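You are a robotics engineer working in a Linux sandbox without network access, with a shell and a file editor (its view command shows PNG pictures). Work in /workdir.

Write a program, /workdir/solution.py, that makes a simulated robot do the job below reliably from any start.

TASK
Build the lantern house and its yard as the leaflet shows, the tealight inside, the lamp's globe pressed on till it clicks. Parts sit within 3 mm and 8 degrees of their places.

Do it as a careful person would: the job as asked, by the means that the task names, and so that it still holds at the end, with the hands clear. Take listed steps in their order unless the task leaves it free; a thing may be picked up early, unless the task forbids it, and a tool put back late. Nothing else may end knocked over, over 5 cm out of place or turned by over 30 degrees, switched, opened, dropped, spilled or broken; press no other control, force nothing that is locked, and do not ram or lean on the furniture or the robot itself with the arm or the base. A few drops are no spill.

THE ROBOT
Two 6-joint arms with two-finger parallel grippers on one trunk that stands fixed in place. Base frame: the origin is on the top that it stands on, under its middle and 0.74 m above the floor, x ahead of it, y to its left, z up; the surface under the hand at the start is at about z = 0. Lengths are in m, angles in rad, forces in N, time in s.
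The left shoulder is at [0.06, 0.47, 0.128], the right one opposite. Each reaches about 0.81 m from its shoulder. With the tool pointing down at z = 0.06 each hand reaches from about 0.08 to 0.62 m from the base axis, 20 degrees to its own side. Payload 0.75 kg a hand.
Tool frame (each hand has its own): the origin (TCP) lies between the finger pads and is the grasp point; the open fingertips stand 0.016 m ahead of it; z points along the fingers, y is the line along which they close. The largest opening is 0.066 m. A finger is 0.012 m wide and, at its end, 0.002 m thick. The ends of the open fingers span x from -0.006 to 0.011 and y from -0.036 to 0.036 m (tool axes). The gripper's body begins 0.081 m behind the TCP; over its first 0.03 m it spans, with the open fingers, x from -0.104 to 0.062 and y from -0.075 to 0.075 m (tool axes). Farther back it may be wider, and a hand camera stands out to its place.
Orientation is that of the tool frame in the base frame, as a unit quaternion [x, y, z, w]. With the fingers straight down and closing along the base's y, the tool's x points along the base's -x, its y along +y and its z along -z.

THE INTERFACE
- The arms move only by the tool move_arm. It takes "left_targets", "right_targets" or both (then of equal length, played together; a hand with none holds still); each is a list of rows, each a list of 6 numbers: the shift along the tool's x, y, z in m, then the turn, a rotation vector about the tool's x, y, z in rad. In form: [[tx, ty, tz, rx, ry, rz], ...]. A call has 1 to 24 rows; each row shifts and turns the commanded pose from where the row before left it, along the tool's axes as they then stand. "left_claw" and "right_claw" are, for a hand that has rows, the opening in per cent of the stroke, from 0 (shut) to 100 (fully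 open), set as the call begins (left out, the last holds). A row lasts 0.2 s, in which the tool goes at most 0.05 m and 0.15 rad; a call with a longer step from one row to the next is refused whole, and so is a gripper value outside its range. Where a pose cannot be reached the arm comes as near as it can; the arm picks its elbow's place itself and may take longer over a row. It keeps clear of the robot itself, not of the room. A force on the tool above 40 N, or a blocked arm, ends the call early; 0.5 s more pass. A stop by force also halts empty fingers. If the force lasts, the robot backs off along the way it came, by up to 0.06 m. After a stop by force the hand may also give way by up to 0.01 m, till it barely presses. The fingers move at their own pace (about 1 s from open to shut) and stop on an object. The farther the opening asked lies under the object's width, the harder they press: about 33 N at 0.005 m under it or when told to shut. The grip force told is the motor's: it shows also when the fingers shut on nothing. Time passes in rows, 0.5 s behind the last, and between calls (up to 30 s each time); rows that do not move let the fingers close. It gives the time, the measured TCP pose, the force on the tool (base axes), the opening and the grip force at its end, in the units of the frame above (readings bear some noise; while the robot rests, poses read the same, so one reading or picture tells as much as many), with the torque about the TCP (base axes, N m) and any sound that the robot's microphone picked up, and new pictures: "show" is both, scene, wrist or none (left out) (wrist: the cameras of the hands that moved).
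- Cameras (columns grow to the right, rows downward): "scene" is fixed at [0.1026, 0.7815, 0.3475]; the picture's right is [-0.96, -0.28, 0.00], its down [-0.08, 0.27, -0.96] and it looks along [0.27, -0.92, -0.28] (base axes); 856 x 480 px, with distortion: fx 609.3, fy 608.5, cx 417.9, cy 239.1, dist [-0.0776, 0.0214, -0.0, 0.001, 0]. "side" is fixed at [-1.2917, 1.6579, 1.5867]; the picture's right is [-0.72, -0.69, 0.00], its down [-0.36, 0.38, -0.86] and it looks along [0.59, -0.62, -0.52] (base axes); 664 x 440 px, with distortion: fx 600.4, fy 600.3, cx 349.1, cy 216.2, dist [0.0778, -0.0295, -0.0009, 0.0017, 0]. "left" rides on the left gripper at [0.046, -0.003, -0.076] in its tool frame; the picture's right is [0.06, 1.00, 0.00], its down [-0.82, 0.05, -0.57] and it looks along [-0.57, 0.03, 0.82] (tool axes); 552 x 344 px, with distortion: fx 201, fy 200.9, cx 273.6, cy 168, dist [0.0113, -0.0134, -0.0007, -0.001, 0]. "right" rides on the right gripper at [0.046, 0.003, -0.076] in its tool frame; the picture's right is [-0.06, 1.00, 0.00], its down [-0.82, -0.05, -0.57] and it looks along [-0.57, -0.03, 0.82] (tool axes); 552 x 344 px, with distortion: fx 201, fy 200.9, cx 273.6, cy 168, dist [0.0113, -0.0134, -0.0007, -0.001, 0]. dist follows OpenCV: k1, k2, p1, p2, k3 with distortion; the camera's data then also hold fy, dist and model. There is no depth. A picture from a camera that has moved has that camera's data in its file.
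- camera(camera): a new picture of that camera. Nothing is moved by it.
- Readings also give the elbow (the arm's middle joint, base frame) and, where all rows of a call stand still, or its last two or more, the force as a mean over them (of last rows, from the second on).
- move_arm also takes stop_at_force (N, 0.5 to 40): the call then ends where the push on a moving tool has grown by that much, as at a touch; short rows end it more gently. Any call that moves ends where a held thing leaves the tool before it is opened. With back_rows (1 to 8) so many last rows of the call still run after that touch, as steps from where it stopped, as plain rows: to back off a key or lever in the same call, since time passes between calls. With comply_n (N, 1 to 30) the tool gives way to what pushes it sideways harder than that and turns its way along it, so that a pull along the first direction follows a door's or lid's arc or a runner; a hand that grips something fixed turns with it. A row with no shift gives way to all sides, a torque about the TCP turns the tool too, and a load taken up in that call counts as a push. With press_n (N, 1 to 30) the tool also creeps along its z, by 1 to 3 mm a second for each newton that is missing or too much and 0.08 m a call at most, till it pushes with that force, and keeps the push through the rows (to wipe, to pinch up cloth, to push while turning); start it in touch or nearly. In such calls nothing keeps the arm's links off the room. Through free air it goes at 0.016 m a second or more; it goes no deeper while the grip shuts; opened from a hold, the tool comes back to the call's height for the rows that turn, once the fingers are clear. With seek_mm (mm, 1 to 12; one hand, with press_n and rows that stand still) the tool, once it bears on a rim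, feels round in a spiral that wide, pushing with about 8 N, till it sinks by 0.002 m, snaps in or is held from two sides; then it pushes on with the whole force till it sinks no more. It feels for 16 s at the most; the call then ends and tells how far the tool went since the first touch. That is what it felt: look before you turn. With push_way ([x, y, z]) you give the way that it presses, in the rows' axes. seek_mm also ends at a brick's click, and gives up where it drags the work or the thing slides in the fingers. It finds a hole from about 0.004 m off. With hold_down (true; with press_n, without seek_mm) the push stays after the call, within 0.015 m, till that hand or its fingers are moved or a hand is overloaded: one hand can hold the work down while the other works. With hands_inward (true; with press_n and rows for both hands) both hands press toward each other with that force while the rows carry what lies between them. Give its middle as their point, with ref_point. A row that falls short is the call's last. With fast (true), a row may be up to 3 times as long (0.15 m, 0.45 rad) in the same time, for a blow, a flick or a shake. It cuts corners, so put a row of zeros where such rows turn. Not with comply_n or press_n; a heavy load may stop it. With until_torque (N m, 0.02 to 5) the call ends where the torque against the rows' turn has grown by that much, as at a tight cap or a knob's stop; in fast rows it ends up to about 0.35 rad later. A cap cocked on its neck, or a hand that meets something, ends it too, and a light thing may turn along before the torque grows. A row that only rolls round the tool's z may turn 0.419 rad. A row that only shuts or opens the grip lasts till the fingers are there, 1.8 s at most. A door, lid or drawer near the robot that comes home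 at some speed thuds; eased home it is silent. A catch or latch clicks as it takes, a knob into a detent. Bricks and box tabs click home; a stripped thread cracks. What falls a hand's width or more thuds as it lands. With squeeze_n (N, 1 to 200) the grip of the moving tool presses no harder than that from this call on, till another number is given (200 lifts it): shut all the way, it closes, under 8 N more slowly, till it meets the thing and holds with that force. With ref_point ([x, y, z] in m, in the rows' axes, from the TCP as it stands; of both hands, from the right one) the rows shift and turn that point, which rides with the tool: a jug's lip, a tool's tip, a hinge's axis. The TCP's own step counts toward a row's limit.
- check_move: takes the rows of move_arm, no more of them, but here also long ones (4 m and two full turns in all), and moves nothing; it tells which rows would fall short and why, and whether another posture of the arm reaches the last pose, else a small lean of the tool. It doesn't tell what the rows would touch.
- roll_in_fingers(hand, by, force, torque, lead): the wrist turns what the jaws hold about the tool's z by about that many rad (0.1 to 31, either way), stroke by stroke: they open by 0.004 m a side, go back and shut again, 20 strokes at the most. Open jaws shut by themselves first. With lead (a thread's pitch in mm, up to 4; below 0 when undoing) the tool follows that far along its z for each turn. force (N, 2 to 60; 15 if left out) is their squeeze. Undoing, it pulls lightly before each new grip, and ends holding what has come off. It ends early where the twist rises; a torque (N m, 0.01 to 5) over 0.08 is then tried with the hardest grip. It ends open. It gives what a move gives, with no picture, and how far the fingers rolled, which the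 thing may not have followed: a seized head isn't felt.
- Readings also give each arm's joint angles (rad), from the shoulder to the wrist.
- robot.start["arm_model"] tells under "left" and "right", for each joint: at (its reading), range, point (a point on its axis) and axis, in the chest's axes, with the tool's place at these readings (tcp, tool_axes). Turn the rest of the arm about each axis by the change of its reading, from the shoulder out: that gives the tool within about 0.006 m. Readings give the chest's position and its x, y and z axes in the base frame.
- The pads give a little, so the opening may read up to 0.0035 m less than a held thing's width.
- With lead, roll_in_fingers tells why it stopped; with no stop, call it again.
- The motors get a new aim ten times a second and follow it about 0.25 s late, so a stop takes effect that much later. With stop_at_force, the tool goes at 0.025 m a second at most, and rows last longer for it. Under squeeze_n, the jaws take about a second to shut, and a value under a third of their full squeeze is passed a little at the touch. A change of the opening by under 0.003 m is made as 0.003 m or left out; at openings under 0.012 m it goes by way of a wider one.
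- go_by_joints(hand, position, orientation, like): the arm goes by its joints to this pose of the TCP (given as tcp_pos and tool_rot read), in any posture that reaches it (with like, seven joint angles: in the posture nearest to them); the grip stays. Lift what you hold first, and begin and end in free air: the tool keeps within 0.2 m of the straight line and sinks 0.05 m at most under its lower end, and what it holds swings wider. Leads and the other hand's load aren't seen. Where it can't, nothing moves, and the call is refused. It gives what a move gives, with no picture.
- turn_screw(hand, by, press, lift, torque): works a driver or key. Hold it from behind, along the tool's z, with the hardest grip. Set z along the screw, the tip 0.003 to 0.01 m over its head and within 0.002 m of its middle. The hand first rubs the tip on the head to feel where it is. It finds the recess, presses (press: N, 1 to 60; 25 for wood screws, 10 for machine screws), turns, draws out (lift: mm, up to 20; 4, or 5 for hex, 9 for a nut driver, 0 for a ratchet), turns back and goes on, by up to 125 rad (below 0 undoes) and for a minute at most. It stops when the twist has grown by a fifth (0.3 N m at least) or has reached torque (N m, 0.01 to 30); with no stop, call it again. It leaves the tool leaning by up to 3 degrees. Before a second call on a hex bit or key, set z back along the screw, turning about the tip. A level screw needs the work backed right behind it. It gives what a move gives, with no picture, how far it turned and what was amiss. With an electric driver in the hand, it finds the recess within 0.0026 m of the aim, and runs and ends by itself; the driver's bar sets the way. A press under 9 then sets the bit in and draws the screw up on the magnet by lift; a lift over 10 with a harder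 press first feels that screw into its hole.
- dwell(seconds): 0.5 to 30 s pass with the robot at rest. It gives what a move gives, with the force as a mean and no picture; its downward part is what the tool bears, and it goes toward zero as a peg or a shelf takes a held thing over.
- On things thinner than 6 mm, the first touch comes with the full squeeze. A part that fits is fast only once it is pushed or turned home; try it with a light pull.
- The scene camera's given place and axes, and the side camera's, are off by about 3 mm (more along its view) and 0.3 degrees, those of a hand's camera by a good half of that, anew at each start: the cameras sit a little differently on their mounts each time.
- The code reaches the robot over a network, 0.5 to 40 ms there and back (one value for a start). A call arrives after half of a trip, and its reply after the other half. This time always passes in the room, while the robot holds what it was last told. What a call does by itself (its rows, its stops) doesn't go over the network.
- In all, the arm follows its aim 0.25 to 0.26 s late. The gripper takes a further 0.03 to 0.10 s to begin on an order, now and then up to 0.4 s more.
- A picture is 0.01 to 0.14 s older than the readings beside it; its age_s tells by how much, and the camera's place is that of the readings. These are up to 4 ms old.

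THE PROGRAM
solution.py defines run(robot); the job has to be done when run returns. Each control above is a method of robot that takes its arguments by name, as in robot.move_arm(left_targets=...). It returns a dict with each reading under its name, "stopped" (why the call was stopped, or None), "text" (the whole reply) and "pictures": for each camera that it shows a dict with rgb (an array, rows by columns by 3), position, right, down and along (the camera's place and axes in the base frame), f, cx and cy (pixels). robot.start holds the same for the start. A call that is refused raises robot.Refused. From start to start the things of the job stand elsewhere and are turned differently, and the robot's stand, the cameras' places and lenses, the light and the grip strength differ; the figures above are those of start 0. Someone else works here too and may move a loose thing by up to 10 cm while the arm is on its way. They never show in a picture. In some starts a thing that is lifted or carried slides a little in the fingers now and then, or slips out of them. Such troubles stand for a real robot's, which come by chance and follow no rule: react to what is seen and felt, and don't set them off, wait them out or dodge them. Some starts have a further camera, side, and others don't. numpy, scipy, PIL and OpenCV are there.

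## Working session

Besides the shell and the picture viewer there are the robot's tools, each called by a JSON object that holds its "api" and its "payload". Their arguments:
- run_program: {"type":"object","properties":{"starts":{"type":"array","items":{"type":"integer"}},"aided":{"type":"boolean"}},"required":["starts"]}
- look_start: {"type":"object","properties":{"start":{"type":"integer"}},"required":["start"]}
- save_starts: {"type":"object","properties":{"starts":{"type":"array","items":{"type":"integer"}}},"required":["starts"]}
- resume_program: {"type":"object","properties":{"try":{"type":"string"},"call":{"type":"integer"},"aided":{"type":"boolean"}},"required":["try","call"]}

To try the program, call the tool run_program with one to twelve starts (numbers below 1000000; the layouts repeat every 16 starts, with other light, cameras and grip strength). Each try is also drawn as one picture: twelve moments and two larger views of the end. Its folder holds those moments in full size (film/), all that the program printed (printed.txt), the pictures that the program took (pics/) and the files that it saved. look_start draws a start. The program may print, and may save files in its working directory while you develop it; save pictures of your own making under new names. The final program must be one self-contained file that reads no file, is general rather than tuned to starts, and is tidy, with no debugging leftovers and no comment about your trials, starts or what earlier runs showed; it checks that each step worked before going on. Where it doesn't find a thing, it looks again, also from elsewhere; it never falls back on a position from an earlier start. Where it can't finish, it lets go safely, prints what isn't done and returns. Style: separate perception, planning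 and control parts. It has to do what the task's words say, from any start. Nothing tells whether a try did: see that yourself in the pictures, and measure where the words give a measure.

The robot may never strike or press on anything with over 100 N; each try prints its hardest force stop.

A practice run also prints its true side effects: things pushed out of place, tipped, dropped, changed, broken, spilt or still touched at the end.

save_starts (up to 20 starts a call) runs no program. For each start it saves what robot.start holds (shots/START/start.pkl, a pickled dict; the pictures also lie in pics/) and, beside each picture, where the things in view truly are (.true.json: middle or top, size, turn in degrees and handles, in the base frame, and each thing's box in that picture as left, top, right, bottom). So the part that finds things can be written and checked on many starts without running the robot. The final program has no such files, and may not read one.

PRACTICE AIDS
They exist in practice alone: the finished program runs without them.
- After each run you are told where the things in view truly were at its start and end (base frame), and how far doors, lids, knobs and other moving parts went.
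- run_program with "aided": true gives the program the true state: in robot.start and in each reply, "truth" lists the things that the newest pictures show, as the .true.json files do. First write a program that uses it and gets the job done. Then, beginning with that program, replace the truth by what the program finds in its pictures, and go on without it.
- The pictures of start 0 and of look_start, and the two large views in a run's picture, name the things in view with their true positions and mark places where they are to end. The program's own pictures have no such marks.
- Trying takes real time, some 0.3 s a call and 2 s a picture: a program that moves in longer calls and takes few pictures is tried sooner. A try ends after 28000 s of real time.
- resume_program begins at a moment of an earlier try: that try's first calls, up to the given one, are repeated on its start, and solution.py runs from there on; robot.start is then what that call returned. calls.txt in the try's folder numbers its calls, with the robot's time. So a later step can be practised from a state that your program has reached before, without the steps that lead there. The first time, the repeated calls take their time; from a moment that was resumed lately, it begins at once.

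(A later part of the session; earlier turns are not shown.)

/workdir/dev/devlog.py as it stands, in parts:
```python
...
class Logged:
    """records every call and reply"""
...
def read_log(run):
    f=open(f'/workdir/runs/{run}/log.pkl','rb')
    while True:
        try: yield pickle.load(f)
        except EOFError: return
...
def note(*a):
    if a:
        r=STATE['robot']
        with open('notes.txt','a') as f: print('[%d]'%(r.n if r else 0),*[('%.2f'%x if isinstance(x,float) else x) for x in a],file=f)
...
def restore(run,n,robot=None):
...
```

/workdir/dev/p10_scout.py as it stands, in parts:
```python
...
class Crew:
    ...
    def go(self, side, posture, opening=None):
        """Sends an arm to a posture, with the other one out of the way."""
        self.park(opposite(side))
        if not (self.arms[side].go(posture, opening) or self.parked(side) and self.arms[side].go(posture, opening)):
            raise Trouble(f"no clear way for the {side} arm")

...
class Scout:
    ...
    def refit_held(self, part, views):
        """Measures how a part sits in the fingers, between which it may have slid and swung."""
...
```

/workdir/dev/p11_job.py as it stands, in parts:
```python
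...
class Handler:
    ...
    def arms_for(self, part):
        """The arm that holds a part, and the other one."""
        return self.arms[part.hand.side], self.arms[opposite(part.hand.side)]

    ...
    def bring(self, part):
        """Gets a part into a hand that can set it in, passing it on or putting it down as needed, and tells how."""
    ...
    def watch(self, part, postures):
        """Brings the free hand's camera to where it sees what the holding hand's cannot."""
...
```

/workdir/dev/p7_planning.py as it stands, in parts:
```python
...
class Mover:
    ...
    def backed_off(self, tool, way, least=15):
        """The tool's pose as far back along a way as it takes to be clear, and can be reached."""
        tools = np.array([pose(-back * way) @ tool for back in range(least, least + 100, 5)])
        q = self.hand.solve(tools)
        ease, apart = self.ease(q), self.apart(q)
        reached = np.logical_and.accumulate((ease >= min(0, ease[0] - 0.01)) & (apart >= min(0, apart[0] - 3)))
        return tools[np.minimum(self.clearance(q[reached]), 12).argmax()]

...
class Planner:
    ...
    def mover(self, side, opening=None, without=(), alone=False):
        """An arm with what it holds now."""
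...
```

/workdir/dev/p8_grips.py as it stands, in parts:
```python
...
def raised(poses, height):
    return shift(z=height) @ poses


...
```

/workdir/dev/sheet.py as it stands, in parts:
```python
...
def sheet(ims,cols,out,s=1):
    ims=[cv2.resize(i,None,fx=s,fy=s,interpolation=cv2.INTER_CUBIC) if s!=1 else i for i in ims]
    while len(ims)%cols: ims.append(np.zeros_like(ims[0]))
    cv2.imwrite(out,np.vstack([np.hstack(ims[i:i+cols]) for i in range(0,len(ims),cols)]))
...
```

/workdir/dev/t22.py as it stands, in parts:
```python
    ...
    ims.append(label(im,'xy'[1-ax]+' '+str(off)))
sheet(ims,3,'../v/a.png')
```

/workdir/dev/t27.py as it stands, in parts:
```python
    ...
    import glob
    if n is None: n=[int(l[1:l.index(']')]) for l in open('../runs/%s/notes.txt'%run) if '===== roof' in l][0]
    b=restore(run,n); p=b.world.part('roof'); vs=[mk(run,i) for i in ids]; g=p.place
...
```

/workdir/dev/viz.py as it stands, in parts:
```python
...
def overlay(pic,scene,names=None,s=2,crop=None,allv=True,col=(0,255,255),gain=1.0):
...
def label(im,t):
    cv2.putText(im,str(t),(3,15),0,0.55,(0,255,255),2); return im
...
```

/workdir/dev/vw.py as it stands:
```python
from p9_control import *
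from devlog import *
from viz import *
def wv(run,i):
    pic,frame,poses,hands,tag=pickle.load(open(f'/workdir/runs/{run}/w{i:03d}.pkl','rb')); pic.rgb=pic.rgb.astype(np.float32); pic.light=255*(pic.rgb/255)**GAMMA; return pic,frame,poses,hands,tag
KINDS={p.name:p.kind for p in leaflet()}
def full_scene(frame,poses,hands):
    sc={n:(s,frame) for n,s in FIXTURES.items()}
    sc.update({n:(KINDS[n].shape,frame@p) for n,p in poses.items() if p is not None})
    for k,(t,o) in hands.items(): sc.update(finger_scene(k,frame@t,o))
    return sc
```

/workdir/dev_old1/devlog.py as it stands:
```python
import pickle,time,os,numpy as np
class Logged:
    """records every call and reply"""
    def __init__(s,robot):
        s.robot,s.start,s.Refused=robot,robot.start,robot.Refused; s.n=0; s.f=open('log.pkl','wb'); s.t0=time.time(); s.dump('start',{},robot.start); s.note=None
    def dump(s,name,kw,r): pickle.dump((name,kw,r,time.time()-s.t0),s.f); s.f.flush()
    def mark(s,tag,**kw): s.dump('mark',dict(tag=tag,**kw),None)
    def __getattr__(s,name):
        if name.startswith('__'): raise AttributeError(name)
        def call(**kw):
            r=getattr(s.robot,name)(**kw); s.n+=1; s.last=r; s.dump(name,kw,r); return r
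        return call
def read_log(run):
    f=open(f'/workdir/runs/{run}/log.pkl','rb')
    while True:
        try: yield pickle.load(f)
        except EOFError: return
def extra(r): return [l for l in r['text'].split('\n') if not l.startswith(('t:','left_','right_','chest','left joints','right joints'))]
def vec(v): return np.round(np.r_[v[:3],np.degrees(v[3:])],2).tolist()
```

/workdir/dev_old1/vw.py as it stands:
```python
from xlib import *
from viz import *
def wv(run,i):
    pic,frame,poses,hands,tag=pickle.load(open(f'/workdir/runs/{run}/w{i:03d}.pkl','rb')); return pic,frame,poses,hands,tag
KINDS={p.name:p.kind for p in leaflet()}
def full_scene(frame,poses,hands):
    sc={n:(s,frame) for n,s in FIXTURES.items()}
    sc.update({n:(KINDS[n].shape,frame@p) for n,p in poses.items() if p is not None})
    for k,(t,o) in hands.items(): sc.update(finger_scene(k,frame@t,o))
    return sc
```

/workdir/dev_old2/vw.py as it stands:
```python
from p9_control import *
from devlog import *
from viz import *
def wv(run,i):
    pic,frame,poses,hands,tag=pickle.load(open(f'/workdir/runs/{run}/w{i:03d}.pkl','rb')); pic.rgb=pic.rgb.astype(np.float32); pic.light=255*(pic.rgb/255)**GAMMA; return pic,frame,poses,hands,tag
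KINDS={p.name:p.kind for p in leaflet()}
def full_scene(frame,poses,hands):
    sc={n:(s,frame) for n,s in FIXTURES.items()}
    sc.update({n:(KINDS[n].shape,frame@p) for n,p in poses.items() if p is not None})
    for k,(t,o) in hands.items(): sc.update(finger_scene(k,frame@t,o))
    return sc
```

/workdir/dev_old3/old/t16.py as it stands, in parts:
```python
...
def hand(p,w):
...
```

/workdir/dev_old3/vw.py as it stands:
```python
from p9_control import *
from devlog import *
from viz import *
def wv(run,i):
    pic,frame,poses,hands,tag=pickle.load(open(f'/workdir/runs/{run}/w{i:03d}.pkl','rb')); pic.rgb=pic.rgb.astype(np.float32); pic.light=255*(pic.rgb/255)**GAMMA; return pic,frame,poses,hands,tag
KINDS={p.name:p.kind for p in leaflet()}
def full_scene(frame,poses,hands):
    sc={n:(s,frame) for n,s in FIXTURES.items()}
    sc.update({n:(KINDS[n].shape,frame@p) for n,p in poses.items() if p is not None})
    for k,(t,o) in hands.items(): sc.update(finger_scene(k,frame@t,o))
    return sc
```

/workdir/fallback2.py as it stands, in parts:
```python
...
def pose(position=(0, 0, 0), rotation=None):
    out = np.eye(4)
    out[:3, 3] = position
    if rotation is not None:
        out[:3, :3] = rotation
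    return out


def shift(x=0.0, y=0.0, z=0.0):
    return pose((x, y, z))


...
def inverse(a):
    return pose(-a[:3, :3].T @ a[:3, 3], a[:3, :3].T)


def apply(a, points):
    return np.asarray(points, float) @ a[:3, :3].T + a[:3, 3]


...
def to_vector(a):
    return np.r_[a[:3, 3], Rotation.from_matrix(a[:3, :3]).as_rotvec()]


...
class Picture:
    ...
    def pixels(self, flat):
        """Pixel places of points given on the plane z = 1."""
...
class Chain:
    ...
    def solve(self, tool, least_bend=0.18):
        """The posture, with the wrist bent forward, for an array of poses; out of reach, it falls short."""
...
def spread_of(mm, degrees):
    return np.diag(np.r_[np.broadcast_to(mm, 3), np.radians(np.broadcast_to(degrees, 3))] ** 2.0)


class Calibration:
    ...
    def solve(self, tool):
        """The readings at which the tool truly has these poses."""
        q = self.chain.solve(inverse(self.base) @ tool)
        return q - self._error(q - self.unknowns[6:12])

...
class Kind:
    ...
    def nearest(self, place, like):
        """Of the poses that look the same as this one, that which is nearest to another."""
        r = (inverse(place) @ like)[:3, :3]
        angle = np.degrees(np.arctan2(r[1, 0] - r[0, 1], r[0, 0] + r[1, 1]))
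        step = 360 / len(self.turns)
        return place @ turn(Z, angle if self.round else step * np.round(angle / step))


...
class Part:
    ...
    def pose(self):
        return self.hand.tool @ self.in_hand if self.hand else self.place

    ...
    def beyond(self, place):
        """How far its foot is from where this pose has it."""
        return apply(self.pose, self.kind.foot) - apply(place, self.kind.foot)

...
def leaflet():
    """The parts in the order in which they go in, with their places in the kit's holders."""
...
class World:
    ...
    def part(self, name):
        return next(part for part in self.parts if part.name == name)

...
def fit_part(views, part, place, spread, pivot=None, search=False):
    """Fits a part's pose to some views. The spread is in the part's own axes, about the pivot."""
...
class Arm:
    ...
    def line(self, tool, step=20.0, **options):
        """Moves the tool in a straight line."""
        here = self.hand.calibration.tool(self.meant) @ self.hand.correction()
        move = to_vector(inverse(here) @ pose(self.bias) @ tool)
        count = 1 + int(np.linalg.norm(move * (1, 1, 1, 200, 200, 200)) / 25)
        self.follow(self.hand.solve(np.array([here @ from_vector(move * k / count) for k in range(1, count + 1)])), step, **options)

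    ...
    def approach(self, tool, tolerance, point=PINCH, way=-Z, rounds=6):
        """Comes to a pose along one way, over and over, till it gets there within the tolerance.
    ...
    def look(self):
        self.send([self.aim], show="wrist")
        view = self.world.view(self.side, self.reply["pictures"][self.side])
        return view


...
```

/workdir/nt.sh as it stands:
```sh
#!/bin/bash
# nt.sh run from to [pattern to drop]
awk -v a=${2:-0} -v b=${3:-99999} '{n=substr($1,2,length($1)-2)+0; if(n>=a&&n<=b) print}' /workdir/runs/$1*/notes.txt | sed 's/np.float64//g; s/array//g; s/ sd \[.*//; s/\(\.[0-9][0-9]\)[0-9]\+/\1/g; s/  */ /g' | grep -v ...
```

View /workdir/v/a.png

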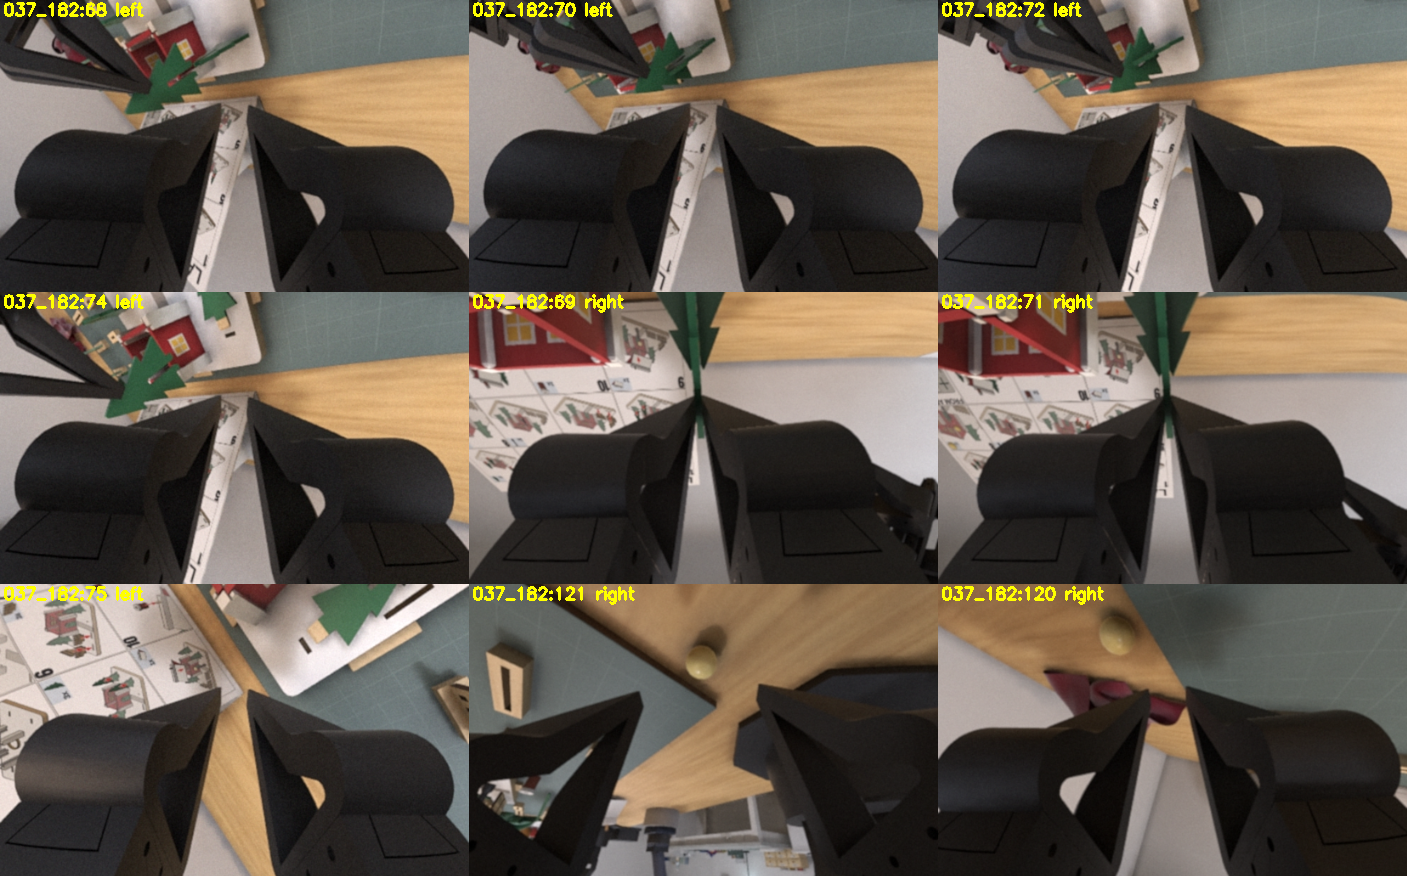

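```bash
cd /workdir; python3 - <<'E'
import glob,re
seqs=[]
tot=0
for f in sorted(glob.glob('runs/0[23][0-9]_*/notes.txt')):
    if int(f[5:8])<26 or f[5:8] in('034','035'): continue
    L=[l.strip() for l in open(f)]
    tot+=sum('RESULT pointed' in l for l in L)
    cur=None
    for i,l in enumerate(L):
        m=re.match(r'\[(\d+)\] peck (\S+) (\S+) (\S+) \[(.*)\]',l)
        if m:
            if cur is None: cur=[f[5:17],m[1],re.sub(' +',' ',L[i-1].split('] ',1)[1]),[]]
            if m[4]=='-6': cur[3].append('(%s)'%','.join('%.1f'%float(x) for x in m[5].split()))
        elif cur and not l.split('] ',1)[1].startswith('peck'):
            nxt=next((x for x in L[i:i+14] if ' set ' in x),'')
            print(*cur[:3],len(cur[3]),' '.join(cur[3]),'->',re.sub(r'(\.\d)\d',r'\1',nxt.split('] ',1)[-1])[4:].replace('pointed fir half','P')); cur=None
print(tot)
E
cd dev; python3 - <<'E'
from devlog import *
n=0
for name,kw,r,t in read_log('037_start182'):
    if name=='move_arm':
        n+=1
        if 572<=n<=579: print(n,kw.get('right_claw'),r['right_wrist_force'],r['right_grip_width'],r['right_grasp_force'],r['right_tcp_pos'])
E
```

```text
026_start64/ 338 lower 55.69 [1.85 1.89 4.56] 2 (1.9,2.2,-0.1) (-2.9,-0.9,-6.3) -> P 2 23 [0.9, -0.9, 22.3, -0.2, 0.2, 0.6]
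026_start67/ 359 lower 79.28 [-0.02 0.6 3.43] 2 (0.6,0.2,1.4) (-2.9,0.6,-3.5) -> P 2 23 [-0.5, -0.1, 22.6, -0.5, 0.1, -1.2]
026_start75/ 316 lower 79.38 [0.83 0.1 3.75] 1 (0.2,-0.3,-5.2) -> P 2 23 [-0.1, 0.9, 20.3, 0.2, 0.1, -0.5]
026_start75/ 321 lower 55.88 [ 0.87 -0.19 3.3 ] 1 (0.7,-0.6,-5.7) -> P 2 23 [-0.1, 0.9, 20.3, 0.2, 0.1, -0.5]
033_start115 389 lower 55.73 [2.79 2. 6.17] 1 (-0.1,0.5,-5.4) -> P 3 23 [0.4, 0.1, 19.5, 0.2, 0.3, 0.1]
033_start116 319 lower 55.61 [0.79 0.45 4.16] 1 (-1.4,1.0,-5.7) -> P 1 23 [1.8, -0.7, 21.3, 0.4, -0.6, 0.2]
033_start117 339 lower 64.48 [ 0.02 -0.43 3.44] 3 (0.6,0.9,4.5) (-3.4,1.3,0.9) (3.4,-0.0,-5.0) -> 
033_start117 347 lower 48.84 [ 3.66 1.3 10.1 ] 7 (-1.5,0.6,-0.1) (-3.1,0.4,-1.1) (5.9,0.1,-0.3) (0.4,-1.3,0.0) (1.5,2.8,0.4) (-4.2,0.6,0.9) (6.7,0.3,-0.2) -> P 1 23 [-6.4, -0.2, 33.4, 0.1, 0.1, 0.2]
033_start117 364 lower 55.27 [ 1.37 -0.96 4.26] 7 (3.4,-0.6,-0.6) (-3.6,-0.3,-0.3) (5.3,0.2,-1.0) (-0.0,-0.8,1.9) (1.4,2.6,-0.2) (-5.0,1.0,3.9) (6.7,0.1,-1.1) -> P 1 23 [-6.6, -0.1, 34.5, 0.9, 0.7, 0.3]
033_start117 381 lower 54.99 [-0.46 -0.7 4.33] 7 (0.8,-0.5,-0.5) (-3.0,1.2,1.0) (2.7,0.9,-0.5) (-0.2,-1.2,6.7) (0.6,3.0,2.4) (-6.1,1.2,0.2) (5.5,0.4,0.4) -> P 1 23 [-5.1, -0.1, 36.5, 0.1, 0.8, 0.2]
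033_start117 398 lower 55.22 [0.28 1.26 6.51] 7 (-0.4,1.4,1.6) (-2.9,1.9,1.6) (1.9,0.2,-2.3) (0.2,-2.0,-2.7) (0.5,2.7,0.7) (-6.6,1.6,-1.7) (8.0,0.2,-3.3) -> 
033_start117 413 lower 47.41 [ 2.44 1.39 11.63] 7 (0.9,1.7,6.0) (-3.7,0.9,0.6) (4.5,0.8,-0.3) (-0.5,-1.3,0.3) (0.2,2.3,0.1) (-6.0,1.6,6.7) (2.4,0.1,-6.5) -> P 1 23 [-1.9, -0.4, 27.7, 0.5, -1.1, 0.1]
033_start120 493 lower 63.67 [ 0.04 -0.15 4.89] 3 (-0.6,1.2,-1.9) (-2.8,1.1,-2.9) (2.4,1.0,-6.4) -> P 2 23 [2.1, 0.6, 23.9, 0.6, -0.0, -0.8]
033_start120 544 lower 55.87 [2.63 1.16 3.4 ] 6 (2.3,1.9,-0.1) (5.4,1.3,-0.2) (-0.0,2.4,-0.3) (2.1,3.3,-0.3) (2.0,-0.6,-0.5) (3.4,-0.3,-6.8) -> P 3 23 [-1.7, -0.1, 23.8, -0.3, 1.0, -0.9]
033_start126 337 lower 48.05 [ 3.37 0.36 10.12] 7 (1.0,0.9,0.8) (-1.0,1.9,0.6) (3.4,0.8,0.1) (0.1,-1.7,0.6) (2.6,2.8,0.1) (-4.9,1.8,0.6) (5.0,1.3,-0.1) -> P 1 23 [-3.6, -0.7, 28.1, 0.4, 0.3, -0.3]
036_start160 295 lower 79.32 [-1.63 0.27 5.04] 6 (-1.7,0.5,1.4) (-4.1,1.2,-0.2) (2.1,-0.5,-1.8) (0.1,-3.5,-2.5) (-0.5,2.8,-1.8) (-6.3,-0.2,-4.8) -> P 1 23 [0.0, 1.1, 20.1, 0.1, -0.0, -0.5]
036_start162 470 lower 55.67 [3. 1.01 4.73] 1 (0.1,-1.5,-5.8) -> P 1 23 [0.6, -0.1, 23.4, -0.0, -0.8, 0.3]
036_start166 238 lower 70.29 [0.78 0.03 4.09] 7 (0.5,-0.3,-1.9) (0.7,-0.7,1.2) (-0.5,0.6,0.4) (-0.4,0.7,3.2) (0.1,-1.5,2.8) (1.4,-1.6,2.7) (-1.8,1.1,0.2) -> wall 4 0 [-0.3, 0.2, 49.1, -0.6, -0.9, -0.2]
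036_start167 132 lower 70.50 [0.03 0.03 4.11] 1 (-0.3,0.2,-5.3) -> wall 2 8 [0.3, 0.0, 5.1, 0.3, -0.2, -0.0]
036_start168 207 lower 70.50 [ 0.33 -0.05 3.17] 7 (0.3,-0.4,-3.0) (0.6,-0.6,-1.9) (-0.3,-0.2,2.2) (-0.2,0.8,0.7) (0.5,-1.1,0.2) (2.2,-1.2,-0.3) (-1.3,0.6,1.4) -> wall 4 8 [-0.5, 0.3, 48.9, -0.0, -0.2, -0.1]
036_start169 371 lower 55.99 [1.09 0.44 5.12] 2 (1.5,0.4,0.3) (-2.6,-1.0,-5.2) -> P 1 23 [-0.4, 1.4, 22.6, 0.8, -0.4, 1.1]
036_start170 361 lower 56.27 [0.74 0.91 4.68] 7 (-0.3,0.8,0.3) (-2.0,-0.3,0.4) (2.7,0.9,-0.1) (1.3,-1.5,0.0) (1.3,4.1,-0.1) (-3.9,-1.0,-2.0) (2.4,1.0,-0.1) -> P 1 23 [-0.7, -1.1, 32.5, 0.9, -1.6, -0.2]
036_start170 418 lower 56.08 [ 2.69 -1.5 5.42] 5 (3.4,0.4,-0.2) (6.2,-0.2,-0.2) (1.3,0.6,-0.1) (0.8,3.8,-2.8) (-0.0,-1.1,-4.7) -> P 1 23 [-1.0, 0.5, 24.2, 0.4, 0.8, 0.2]
036_start171 384 lower 63.68 [0.31 0.89 4.42] 1 (0.0,0.3,-4.2) -> P 2 23 [1.8, 0.8, 20.4, 0.9, 0.4, 1.6]
037_start181 154 lower 70.60 [ 0.38 -0.26 4.09] 1 (0.6,-0.4,-5.2) -> wall 3 16 [0.1, 0.9, 16.2, 1.3, 0.3, 0.0]
037_start181 352 lower 79.19 [1.76 0.03 5.18] 1 (0.6,-0.5,-3.1) -> P 1 23 [0.4, 1.3, 21.7, 1.1, -0.0, -0.2]
037_start181 391 lower 79.31 [-0.14 1.03 3.43] 3 (0.1,1.0,-2.8) (-3.0,0.8,-1.4) (3.2,0.4,-4.7) -> P 2 23 [-1.3, -0.7, 25.0, 0.8, 0.1, -0.7]
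037_start181 400 lower 55.81 [0.03 0.71 3.94] 3 (2.2,1.2,-1.0) (-1.0,1.7,-0.3) (3.3,0.5,-5.9) -> P 2 23 [-1.3, -0.7, 25.0, 0.8, 0.1, -0.7]
037_start182 343 lower 55.75 [ 2.75 0.51 10. ] 7 (-1.1,1.4,0.7) (-2.3,1.1,0.3) (2.7,1.7,-0.1) (-0.1,-1.2,0.3) (-0.5,3.0,0.1) (-4.5,0.8,0.4) (4.3,1.6,-0.1) -> P 1 23 [-1.6, -0.7, 33.9, 0.2, -2.8, 0.2]
037_start182 360 lower 48.26 [-0.3 1.88 10.58] 2 (-0.6,2.3,-1.9) (-5.5,1.4,-3.6) -> P 1 23 [5.0, -0.9, 29.0, 1.1, 0.1, 0.0]
037_start185 317 lower 79.16 [-1.03 0.36 5.12] 3 (-0.5,-0.0,4.8) (-3.6,1.6,1.9) (2.5,-1.3,-12.1) -> 
037_start185 324 lower 71.33 [-0.38 -0.76 4.19] 3 (0.1,1.3,9.2) (-3.5,0.9,2.2) (2.0,-1.2,-5.0) -> P 1 23 [-0.2, 1.1, 22.9, 0.7, 0.2, -0.4]
037_start185 331 lower 63.49 [0.34 0.06 5.33] 3 (-0.3,-0.6,-0.6) (-2.5,-0.6,-2.4) (2.3,-1.4,-5.4) -> P 1 23 [-0.2, 1.1, 22.9, 0.7, 0.2, -0.4]
037_start185 370 lower 56.23 [2.57 1.46 4.07] 1 (0.4,0.2,-4.7) -> P 2 16 [0.2, -0.6, 17.3, 0.9, -0.7, 1.1]
110
572 68.63354037267081 [0.5, -0.2, 5.2] 0.0458 0.0 [0.235, -0.4628, 0.0531]
573 None [1.3, -1.2, 5.3] 0.0458 0.0 [0.2358, -0.4598, 0.0284]
574 None [1.7, 1.5, 6.1] 0.0458 0.0 [0.2325, -0.4625, 0.0297]
575 None [0.5, -1.0, 9.3] 0.0458 0.1 [0.2349, -0.4623, 0.0169]
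576 None [-2.0, -2.7, 18.4] 0.0462 1.4 [0.2321, -0.463, 0.0166]
577 None [-6.0, -3.3, 21.6] 0.046 0.6 [0.2336, -0.4611, 0.0168]
578 0.0 [1.7, -0.3, 4.1] 0.0321 0.1 [0.2289, -0.4657, 0.0162]
579 None [0.3, 0.8, -9.3] 0.0326 0.0 [0.2268, -0.4669, 0.0468]
```

```bash
cd /workdir/dev; cat p2_models.py | sed -n 1,127p | cut -c1-170
```

```text
from p1_geometry import *
#--
# =====================================================================================
# The kit. Its frame lies on the table under the base plate's middle, x away from the path.
# =====================================================================================

MAT_TOP, HOLDER_TOP, PLATE_TOP = 9.0, 21.0, 25.0
MAT_EXTENT = ((-223.0, 107.0), (-400.0, 400.0))
SLOT_DEPTH, WALL_HEIGHT, HOUSE_X = 11.0, 64.0, 32.0
FIR_SLOTS = ((45, 95), (45, -95), (-40, -95))
FENCE_SLOTS = ((-24, 116, 0), (-70, 34, 90), (-70, 92, 90))
LAMP_HOLE = (-58, -32)
GLOBE_RADIUS, GLOBE_FLAT = 10.5, 8.4
ALONG_Y = turn(Z, 90)


def wall_solids(width, windows):
    solids = [board(rectangle(0, WALL_HEIGHT / 2, width, WALL_HEIGHT), 5, "red")]
    for face in (UPRIGHT, turn(Z, 180) @ UPRIGHT):
        solids += [patch(rectangle(x, 37.8, 20.3, 24.7), 2.5, "frame").moved(face) for x in windows]
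        for radius, lift, colour in () if windows else ((13.1, 2.5, "frame"), (10.6, 2.53, "door")):
            solids.append(patch([(-radius, 1), (radius, 1), *arc(0, 32.7, radius, 0, 180, 8)], lift, colour).moved(face))
    return solids


def fence_solids():
    top = [(k * 10.5 + dx, z) for k in (2, 1, 0, -1, -2) for dx, z in ((3, 33), (3, 36.7), (0, 42), (-3, 36.7), (-3, 33))]
    gaps = [rectangle(k * 10.5, 23, 4.5, 10) for k in (-1.5, -0.5, 0.5, 1.5)]
    foot = [(-24, 11), (-15, 11), (-15, 2.3), (-13.7, 0), (13.7, 0), (15, 2.3), (15, 11), (24, 11)]
    return [board(foot + top[1:-1], 4, "fence", "burnt", gaps)]


def tabbed_fir_solids():
    half = [(8, 11), (8, 17), (26, 17), (14, 41), (21, 41), (9, 63), (15, 63), (4.2, 85), (2.3, 82.6), (2.3, 47)]
    return [board(mirrored(half), 4, "fir"), board(mirrored([(6.7, 0), (8, 2.3), (8, 11)]), 4, "fence")]


def pointed_fir_solids():
    half = [(2.3, 36), (2.3, 2.4), (3.8, 0), (8, 0), (8, 6), (26, 6), (14, 30), (21, 30), (9, 52), (15, 52), (1.5, 80)]
    return [board(mirrored(half), 4, "fir")]


def lamp_solids():
    return [lathe([(0, 0), (1.7, 0), (3, 2), (3, 11), (7.5, 11), (7.5, 19.5), (4.1, 28), (4.1, 72.5), (7.5, 72.5),
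                   (7.5, 74.7), (2.7, 74.7), (2.7, 81), (1.2, 83), (0, 83)], "iron", 16)]


def globe_solids():
    slope = np.linspace(-np.arcsin(GLOBE_FLAT / GLOBE_RADIUS), np.pi / 2, 11)
    profile = [(0, -1), (2.9, -1), (2.9, -GLOBE_FLAT), *zip(GLOBE_RADIUS * np.cos(slope), GLOBE_RADIUS * np.sin(slope))]
    return [lathe(profile, ["socket"] * 2 + ["globe"] * 12)]


def tealight_solids():
    profile = [(0, 0), (18.5, 0), (18.5, 17.3), (2.2, 17.3), (4.2, 22), (3.2, 28.5), (0.3, 35)]
    return [lathe(profile, ["cup", "wax", "cup"] + ["flame"] * 3, 32)]


def chimney_solids():
    profile = [(0, 6), (3.3, 6), (3.3, 0), (8, 0), (8, 21.6), (9.3, 21.6), (9.3, 26.5), (3.2, 26.5), (3.2, 21), (0, 21)]
    return [lathe(profile, ["hole", "hole", "brick", "brick", "snow", "snow", "snow", "hole", "hole"])]


def roof_solids():
    section = mirrored([(0, 38), (44.5, 4.5), (47.1, 7.8), (6.5, 39.4), (6.5, 53.2)])
    return [board(section, 108, "snow").moved(ALONG_Y),
            board([(-41, 7), (41, 7), (0, 38)], 98.6, "red").moved(ALONG_Y),
            block(0, 0, 73, 46.5, 0, 7, "fence"), block(0, 0, 63.5, 57, 0, 7, "fence"),
            lathe([(2.9, 53.2), (2.9, 64), (1, 66), (0, 66)], "peg", 12).moved(shift(34))]


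def plate_solids():
    corners = [(74.5, 119.5), (-74.5, 119.5), (-74.5, -119.5), (74.5, -119.5)]
    outline = [p for k, (x, y) in enumerate(corners) for p in arc(x, y, 10.5, 90 * k, 90 * k + 90, 4)]
    solids = [prism(outline, MAT_TOP - PLATE_TOP, 0, "snow", "rim"), patch(arc(*LAMP_HOLE, 3.25), 0, "hole"),
              patch(rectangle(-45, 0, 74.2, 24.2), 0, "path"),
              lathe([(22.1, 0), (22.1, 4.8), (19, 4.8), (19, 0)], "brass").moved(shift(HOUSE_X))]
    solids += [patch(rectangle(x, y, 4.6, 16.6), 0, "hole") for x, y in FIR_SLOTS]
    solids += [patch(rectangle(0, 0, 30.6, 4.6), 0, "hole").moved(shift(x, y) @ turn(Z, a)) for x, y, a in FENCE_SLOTS]
    for a, b in ((1, 1), (1, -1), (-1, 1), (-1, -1)):
        post = shift(HOUSE_X + 32 * a, 40 * b)
        solids.append(block(0, 0, 15, 15, 0, WALL_HEIGHT, "snow", "post").moved(post))
        solids += [patch(rectangle(0, 31, 5.7, 62), 7.5, "groove").moved(post @ turn(Z, facing) @ UPRIGHT)
                   for facing in (90 - 90 * b, -90 * a)]
    return [solid.moved(shift(z=PLATE_TOP)) for solid in solids]


def holder_solids():
    sizes = [(-158 + 68 * i, 320, 18, length) for i, length in enumerate((92, 92, 75, 75))] + [(-168, -260, 24, 24)]
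    for i in range(3):
        sizes += [(-158 + 68 * i, 210, 18, 50), (-88 + 68 * i, -215, 18, 40), (-88 + 68 * i, -320, 18, 66)]
    cleats = [(a * 90.5, 0, 9.1, 49) for a in (-1, 1)] + [(0, a * 135.5, 49, 9.1) for a in (-1, 1)]
    return ([block(*size, MAT_TOP, HOLDER_TOP, "wood", "shade") for size in sizes]
            + [block(*size, MAT_TOP, 15.5, "wood", "shade") for size in cleats])


FIXTURES = {
    "table": Shape([patch(rectangle(-170, 0, 700, 1200), 0, "table")], 1e3),
    "mat": Shape([block(-58, 0, 329.5, 799.3, 0, MAT_TOP, "mat", "edge")], 3),
    "holders": Shape(holder_solids()),
    "plate": Shape(plate_solids()),
}

# =====================================================================================
# The gripper, in its tool frame
# =====================================================================================


def finger_section(z, side=1):
    """The corners of a shut finger's cross-section at this z."""
    share = (FINGERTIP - z) / 62.4
    low, high, inner, outer = -1.5 - 22.3 * share, 8.6 + 12.9 * share, 6.17 * share, 1.84 + 25.2 * share
    return [(low, side * inner, z), (high, side * inner, z), (high, side * outer, z), (low, side * outer, z)]


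FINGERTIP, FULL_OPENING = 16.0, 66.0
FINGERS = {side: Shape([loft(finger_section(-43, side), finger_section(FINGERTIP, side), "hand")], 1.0)
           for side in (1, -1)}
KNUCKLES = {side: Shape([block(0, side * 16.5, 52, 23, -61, -43, "arm"),
                         block(0, side * 16.5, 40, 24, -73, -61, "arm")], 1e3) for side in (1, -1)}
HAND_BLOCKS = ((0, 0, 56, 148, -97, -73), (-81, 0, 56, 48, -136, -83), (-38, 0, 30, 30, -132, -97),
               (46, 0, 32, 30, -106, -77), (0, 0, 50, 62, -225, -97))
HAND_BODY = Shape([block(*size, "arm") for size in HAND_BLOCKS], 1e3)
LINK = Shape([block(0, 0, 75, 90, -35, 335, "arm")], 1e3)
ARM_BASE = Shape([prism(arc(0, 0, 107, 22.5, 382.5, 8), -128, -108, "arm"),
                  lathe([(0, -108), (66, -108), (66, 30), (0, 30)], "arm", 12)], 1e3)
TRUNK = Shape([lathe([(0, 0), (48, 0), (48, 70), (25, 110), (25, 400), (0, 400)], "arm", 8)], 1e3)
```

```bash
cd /workdir/dev; cat > ov3.py <<'E'
"""ov3.py half cols 'run:id:part[:other]' ... : big plain and overlaid crops"""
from vw import *
import sys,glob
H=float(sys.argv[1]); ims=[]; S=int(sys.argv[3])
def nm(name): return next(p.name for p in leaflet() if p.name.replace(' half','').replace(' fir','').replace(' ','').startswith(name))
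for a in sys.argv[4:]:
    run,i,*names=a.split(':'); i=int(i); run=glob.glob('../runs/%s'%run.replace('_','*_start'))[0].split('/')[-1]
    names=[nm(n) for n in names]
    pic,fr,poses,hands,tag=wv(run,i); sc=full_scene(fr,poses,hands)
    c=apply(fr@poses[names[0]],KINDS[names[0]].middle); u=pic.pixels(c[:2]/c[2]); crop=(u[0]-H,u[1]-H,u[0]+H,u[1]+H)
    for ns in ([],names[:1]):
        im=cv2.resize(overlay(pic,sc,ns,S/2/H,crop),(S,S)); im=(255*(im/255.)**0.6).astype(np.uint8)
        ims.append(label(im,'%s %s'%(a,tag)))
sheet(ims,int(sys.argv[2]),'../v/a.png')
E
python3 ov3.py 55 4 380 037_182:68:tabbed1 037_182:70:tabbed1 037_182:72:tabbed1 037_182:71:tabbed1 036_170:68:tabbed1 2>&1 | tail -3; ./../nt.sh 036_start170 345 425 'miss|peck|home' | cut -c1-120
```

```text
[346] view 73 left m 0.95 n 295 [0.04, -0.0, 209.0, 0.0, 0.0, 0.03]
[346] fit pointed fir half 1 m 0.92 n 262 [-0.46, 0.25, -0.23, -0.22, -0.83, -0.1]
[346] fit tabbed fir half 1 m 0.88 n 110 [0.34, -3.02, -0.1, 3.55, 0.46, 2.45]
[355] lower 95.39 [0.4 0.18 0.05]
[356] lower 87.57 [ 1.17 -0.39 -1.81]
[357] lower 79.75 [ 1.42 -1.2 -1.03]
[358] lower 71.92 [1.37 0.36 1.74]
[359] lower 64.10 [-0.07 0.23 0.45]
[360] lower 56.27 [0.74 0.91 4.68]
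[375] view 74 right m 0.55 n 48 [-0.02, -0.05, 49.0, 0.0, 0.0, 0.07]
[376] view 75 left m 0.92 n 196 [0.07, -0.01, 125.0, 0.0, 0.0, 0.01]
[376] fit pointed fir half 1 m 0.85 n 171 [0.02, -0.77, 0.39, -0.08, -1.88, -0.18]
[376] set pointed fir half 1 23 [-0.74, -1.14, 32.55, 0.99, -1.6, -0.28]
[376] fit tabbed fir half 1 m 0.88 n 163 [-2.92, -0.29, -0.54, 0.79, -5.04, -0.71]
[377] lower 47.98 [-1.51 0.96 6.9 ]
[379] wiggled [-1.32 -0.06 5.35]
[381] wiggled [-1.67 -0.36 4.98]
[382] view 76 right m 0.66 n 103 [-0.01, 0.01, 103.0, 0.0, 0.0, -0.01]
[383] view 77 left m 0.93 n 221 [0.06, 0.0, 150.0, 0.0, 0.0, -0.01]
[383] fit pointed fir half 1 m 0.90 n 183 [-0.26, 0.02, -0.16, 0.22, -0.23, -0.29]
[383] set pointed fir half 1 23 [1.96, 0.01, 28.23, 0.81, -0.2, -0.42]
[386] view 78 right m 0.25 n 7 [-0.14, 0.07, -0.12, 0.0, -0.03, -0.02]
[387] view 79 left m 0.88 n 333 [0.06, 0.0, 209.0, 0.0, 0.0, 0.02]
[387] fit pointed fir half 1 m 0.17 n 23 [0.26, -0.03, 1.36, 0.11, -0.37, 0.07]
[387] TROUBLE the pointed fir half 1 does not seem to be where it was 
[387] ===== trouble 1531s
[390] view 80 left m 0.75 n 382 [0.04, -0.17, 193.0, 0.0, 0.0, -0.02]
[392] view 81 left m 0.78 n 193 [-0.07, -0.03, 177.0, 0.0, 0.0, -0.05]
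[392] fit pointed fir half 1 m 0.97 n 236 [0.52, -1.95, 0.07, 1.88, 0.39, -2.53]
[392] fit pointed fir half 1 m 0.19 n 38 [0.93, 0.87, -0.22, -2.02, -1.42, -5.96]
[392] find pointed fir half 1 ((1.04), 0.96, 236, ([ 40.94, 111.67, 63.7 ]), ([-0.15, -0.37, 0.92]))
[392] plan pointed fir half 1 left 6.18 direct 6.18 [-9. 0. 56.] [ 0.61 -0. -0.79]
[395] view 82 left m 0.86 n 381 [0.02, -0.05, 238.0, 0.0, 0.0, -0.03]
[395] fit pointed fir half 1 m 0.83 n 93 [0.12, -0.15, 0.04, 0.06, 0.11, 1.05]
[400] closed pointed fir half 1 3.00 4
[404] view 83 left m 0.89 n 491 [0.01, -0.07, 134.0, 0.0, 0.0, -0.09]
[406] view 84 right m 0.74 n 251 [0.07, 0.07, 122.0, 0.0, 0.0, -0.04]
[406] fit pointed fir half 1 m 0.96 n 225 [0.03, 0.71, -0.43, -0.4, -0.05, -0.66]
[406] fit tabbed fir half 1 m 0.89 n 47 [0.86, 0.53, 0.21, -0.54, 0.03, -0.07]
[412] lower 95.10 [-1.04 0.04 0.06]
[413] lower 87.30 [-1.32 0.09 -1.33]
[414] lower 79.49 [-1.49 0.33 0.48]
[415] lower 71.69 [-1.31 -0.01 1.11]
[416] lower 63.88 [-0.67 -1.07 0.3 ]
[417] lower 56.08 [ 2.69 -1.5 5.42]
```

View /workdir/v/a.png

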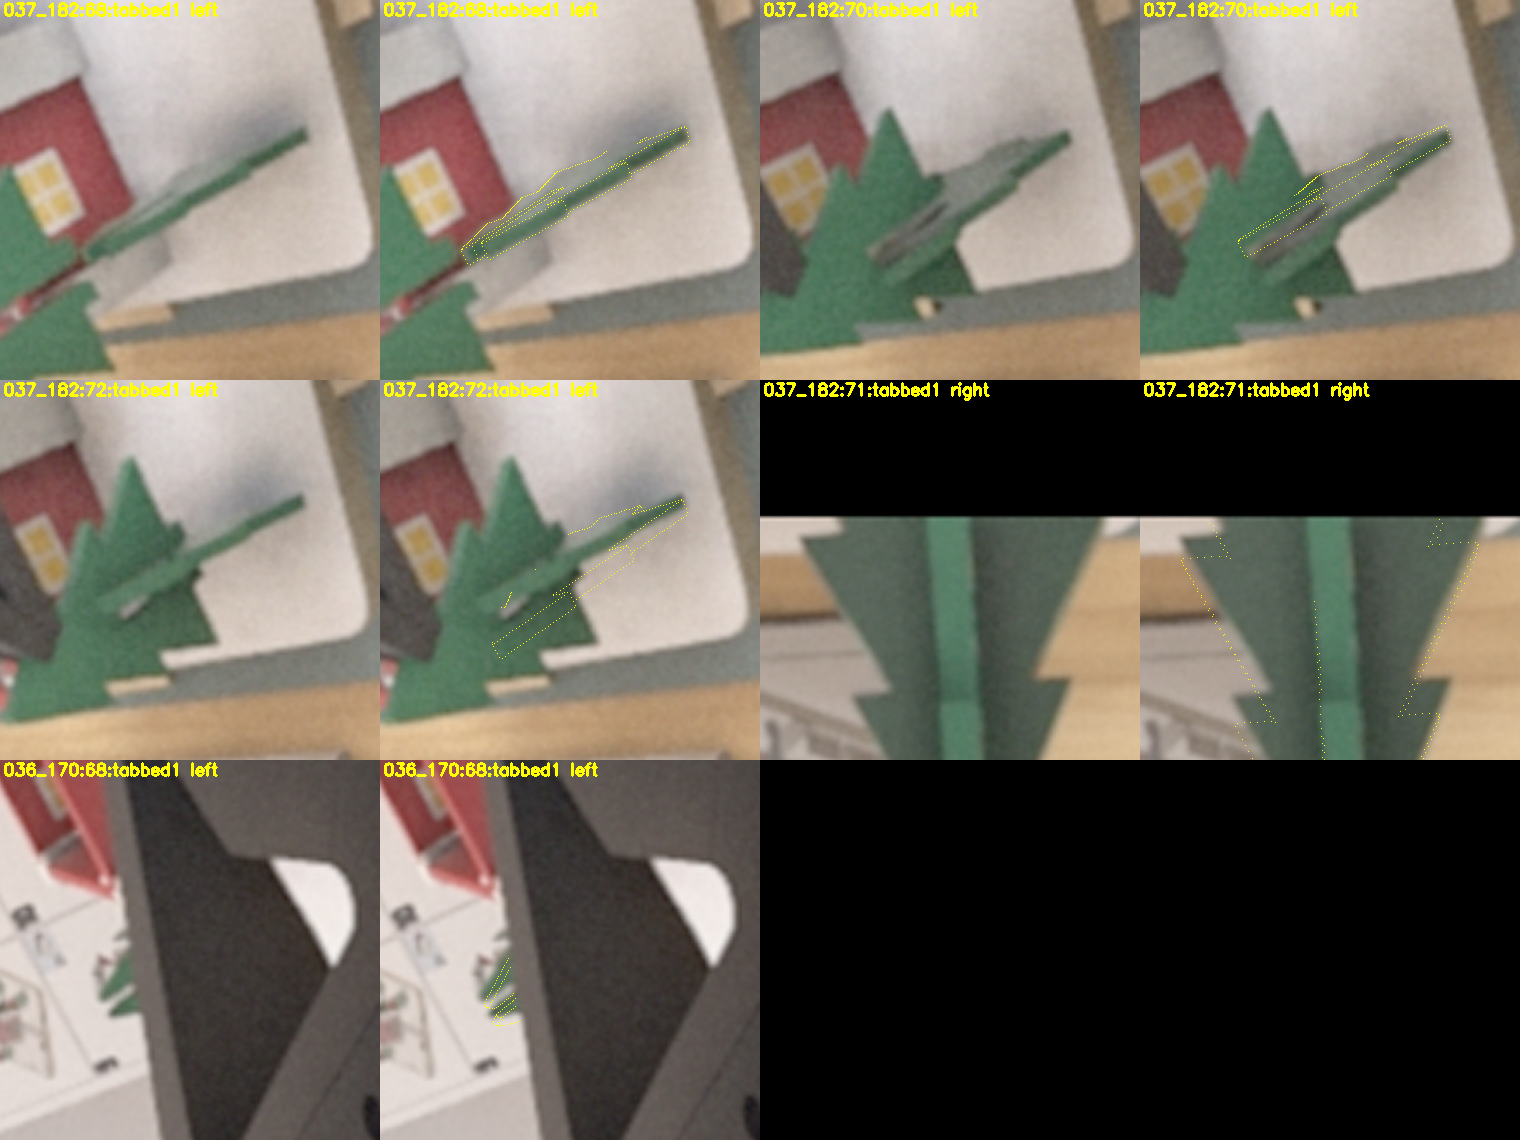

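```bash
cd /workdir/dev; cat stub.py; cat x_part.py | head -30; grep -n "=====" ../runs/037_start178/notes.txt | head -20
```

```text
"""stub.py 'run:n:from:to' ... writes a solution.py that resumes from these checkpoints (chosen by the hands' pose)"""
import sys
open('/workdir/solution.py','w').write('''import sys; sys.path.insert(0,'/workdir/dev')
from p11_job import *
CASES=%r
def run(robot):
    robot=Logged(robot)
    for run,n,a,z in CASES:
        b=restore(run,int(n),robot)
        if all(np.abs(read_pose(robot.start,s)-b.world.hands[s].reading).max()<0.6 for s in SIDES): break
    else: raise SystemExit('no case')
    exec(open('/workdir/dev/hook.py').read())
    b.work_through(b.world.parts[int(a):int(z)])
    if int(z)>=18:
        b.persist(2,b.scout.inspect); print('missing',[p.name for p in b.world.parts if not b.done(p)])
''' % [a.split(':') for a in sys.argv[1:]])
import sys; sys.path.insert(0,'/workdir/dev')
from p11_job import *
def run(robot):
    b=Builder(Logged(robot)); b.persist(3,b.crew.home); b.persist(3,b.scout.survey)
    P=[b.world.parts[i] for i in (0,14,15)]; b.work_through(P); print([b.done(p) for p in P])
70:[23] ===== tealight 298s
124:[74] ===== wall 1 504s
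156:[108] ===== wall 2 591s
190:[146] ===== wall 3 698s
222:[180] ===== wall 4 778s
254:[214] ===== tabbed fir half 1 880s
284:[246] ===== tabbed fir half 2 999s
310:[274] ===== tabbed fir half 3 1097s
337:[303] ===== pointed fir half 1 1193s
368:[334] ===== pointed fir half 2 1288s
398:[364] ===== pointed fir half 3 1381s
430:[397] ===== fence 1 1486s
454:[423] ===== fence 2 1573s
478:[450] ===== fence 3 1657s
503:[479] ===== lamp post 1775s
528:[505] ===== globe 1859s
599:[579] ===== roof 2175s
637:[611] ===== chimney 2318s
```

```bash
cd /workdir/dev; cat > x_jam.py <<'E'
import sys; sys.path.insert(0,'/workdir/dev')
from p11_job import *
def run(robot):
    robot=Logged(robot); b=restore('037_start178',364,robot); h=b.handler; part=b.world.parts[10]
    goal,short=h.bring(part); arm,helper=h.arms_for(part); grips=GRIPS[part.kind]
    hover=raised(goal,86)@inverse(part.in_hand)
    b.crew.go(arm.side,arm.hand.solve(b.planner.mover(arm.side).backed_off(hover,-Z,0))); arm.line(hover)
    views=[arm.look(),h.watch(part,[arm.hand.solve(raised(goal,short)@inverse(part.in_hand))])]
    def measure(tag,views):
        b.scout.refit_held(part,views)
        fit=fit_part(views,part.seat,part.seat.place,spread_of((0.5,0.5,2.5),(4,4,2)),np.array([0,0,6.]),True)
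        rel=inverse(part.pose)@fit.pose; w=inverse(part.kind.nearest(part.wanted,part.pose))
        note('EXP',tag,'m %.2f'%fit.match,'pointed',vec(to_vector(w@part.pose)),'| slot bottom in pointed',apply(rel,(0,0,47.)),'top',apply(rel,(0,0,85.)),'| tab z %.1f'%(fit.pose[2,3]-13),'lean',np.degrees((w@fit.pose)[:2,2]))
        return fit
    for dx,dy in ((4,0),(-3,0),(0,3),(6.5,0),(3,1.5),(0,0)):
        part.seat.place=measure('hover',views).pose
        goal=part.kind.nearest(part.goal,part.pose)@shift(dx,dy)
        arm.approach(goal@shift(z=76.5)@inverse(part.in_hand),0.4,apply(part.in_hand,part.kind.foot),rounds=8)
        for z in (70,62,54,46,40,36,32,28,24,20):
            arm.line(goal@shift(z=z)@inverse(part.in_hand),10); lag=part.beyond(goal@shift(z=z)); note('EXP',dx,dy,z,lag)
            if z==40: measure('at40',[arm.look(),helper.look()])
            if lag[2]>5: break
        measure('end',[arm.look(),helper.look()])
        arm.line(raised(goal,86)@inverse(part.in_hand),10); views=[arm.look(),helper.look()]
    measure('last',views)
E
cp x_jam.py ../solution.py
```

```text
(no output)
```

{"api": "resume_program", "payload": {"try": "037_start178", "call": 364}}

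```text
start 178: the program ran to its end; ended at 999 s after 125 calls; force stops 0; side effects: house cross2 is still touched; picture: runs/038_start178/film.png
truly, at the start (base frame, m): battery tealight middle [0.12, -0.183, 0.018], turned 74.0 degrees; door wall middle [0.264, 0.286, 0.041], turned -90.0 degrees; two window wall middle [0.332, 0.286, 0.041], turned -90.0 degrees; short wall middle [0.4, 0.286, 0.041], turned -90.0 degrees; short wall middle [0.468, 0.286, 0.041], turned -90.0 degrees; picket fence middle [0.264, 0.176, 0.031], turned -90.0 degrees; picket fence middle [0.332, 0.176, 0.031], turned -90.0 degrees; picket fence middle [0.4, 0.176, 0.031], turned -90.0 degrees; tabbed fir half middle [0.335, -0.249, 0.052], turned -90.0 degrees; pointed fir half middle [0.334, -0.354, 0.049], turned -90.0 degrees; tabbed fir half middle [0.403, -0.249, 0.052], turned -90.0 degrees; pointed fir half middle [0.402, -0.354, 0.049], turned -90.0 degrees; tabbed fir half middle [0.471, -0.249, 0.052], turned -90.0 degrees; pointed fir half middle [0.47, -0.354, 0.049], turned -90.0 degrees; lamp post middle [0.254, -0.294, 0.052], turned -90.0 degrees; snowy roof middle [0.257, -0.028, 0.042], turned 70.0 degrees
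truly, at the end (base frame, m): battery tealight middle [0.453, -0.033, 0.043], turned -45.0 degrees; door wall middle [0.422, -0.034, 0.057], turned 90.0 degrees; two window wall middle [0.486, -0.034, 0.057], turned 90.0 degrees; short wall middle [0.454, -0.073, 0.057], turned -180.0 degrees; short wall middle [0.454, 0.006, 0.057], turned 0.0 degrees; picket fence middle [0.264, 0.176, 0.031], turned -90.0 degrees; picket fence middle [0.332, 0.176, 0.031], turned -90.0 degrees; picket fence middle [0.4, 0.176, 0.031], turned -90.0 degrees; tabbed fir half middle [0.466, 0.062, 0.056], turned 90.0 degrees; pointed fir half middle [0.466, 0.062, 0.065], turned 0.0 degrees; tabbed fir half middle [0.467, -0.128, 0.056], turned 90.0 degrees; pointed fir half middle [0.466, -0.128, 0.065], turned 0.0 degrees; tabbed fir half middle [0.38, -0.128, 0.056], turned -90.0 degrees; pointed fir half middle [0.377, -0.129, 0.148], turned 1.0 degrees; lamp post middle [0.254, -0.294, 0.052], turned -90.0 degrees; snowy roof middle [0.257, -0.028, 0.042], turned 70.0 degrees
```

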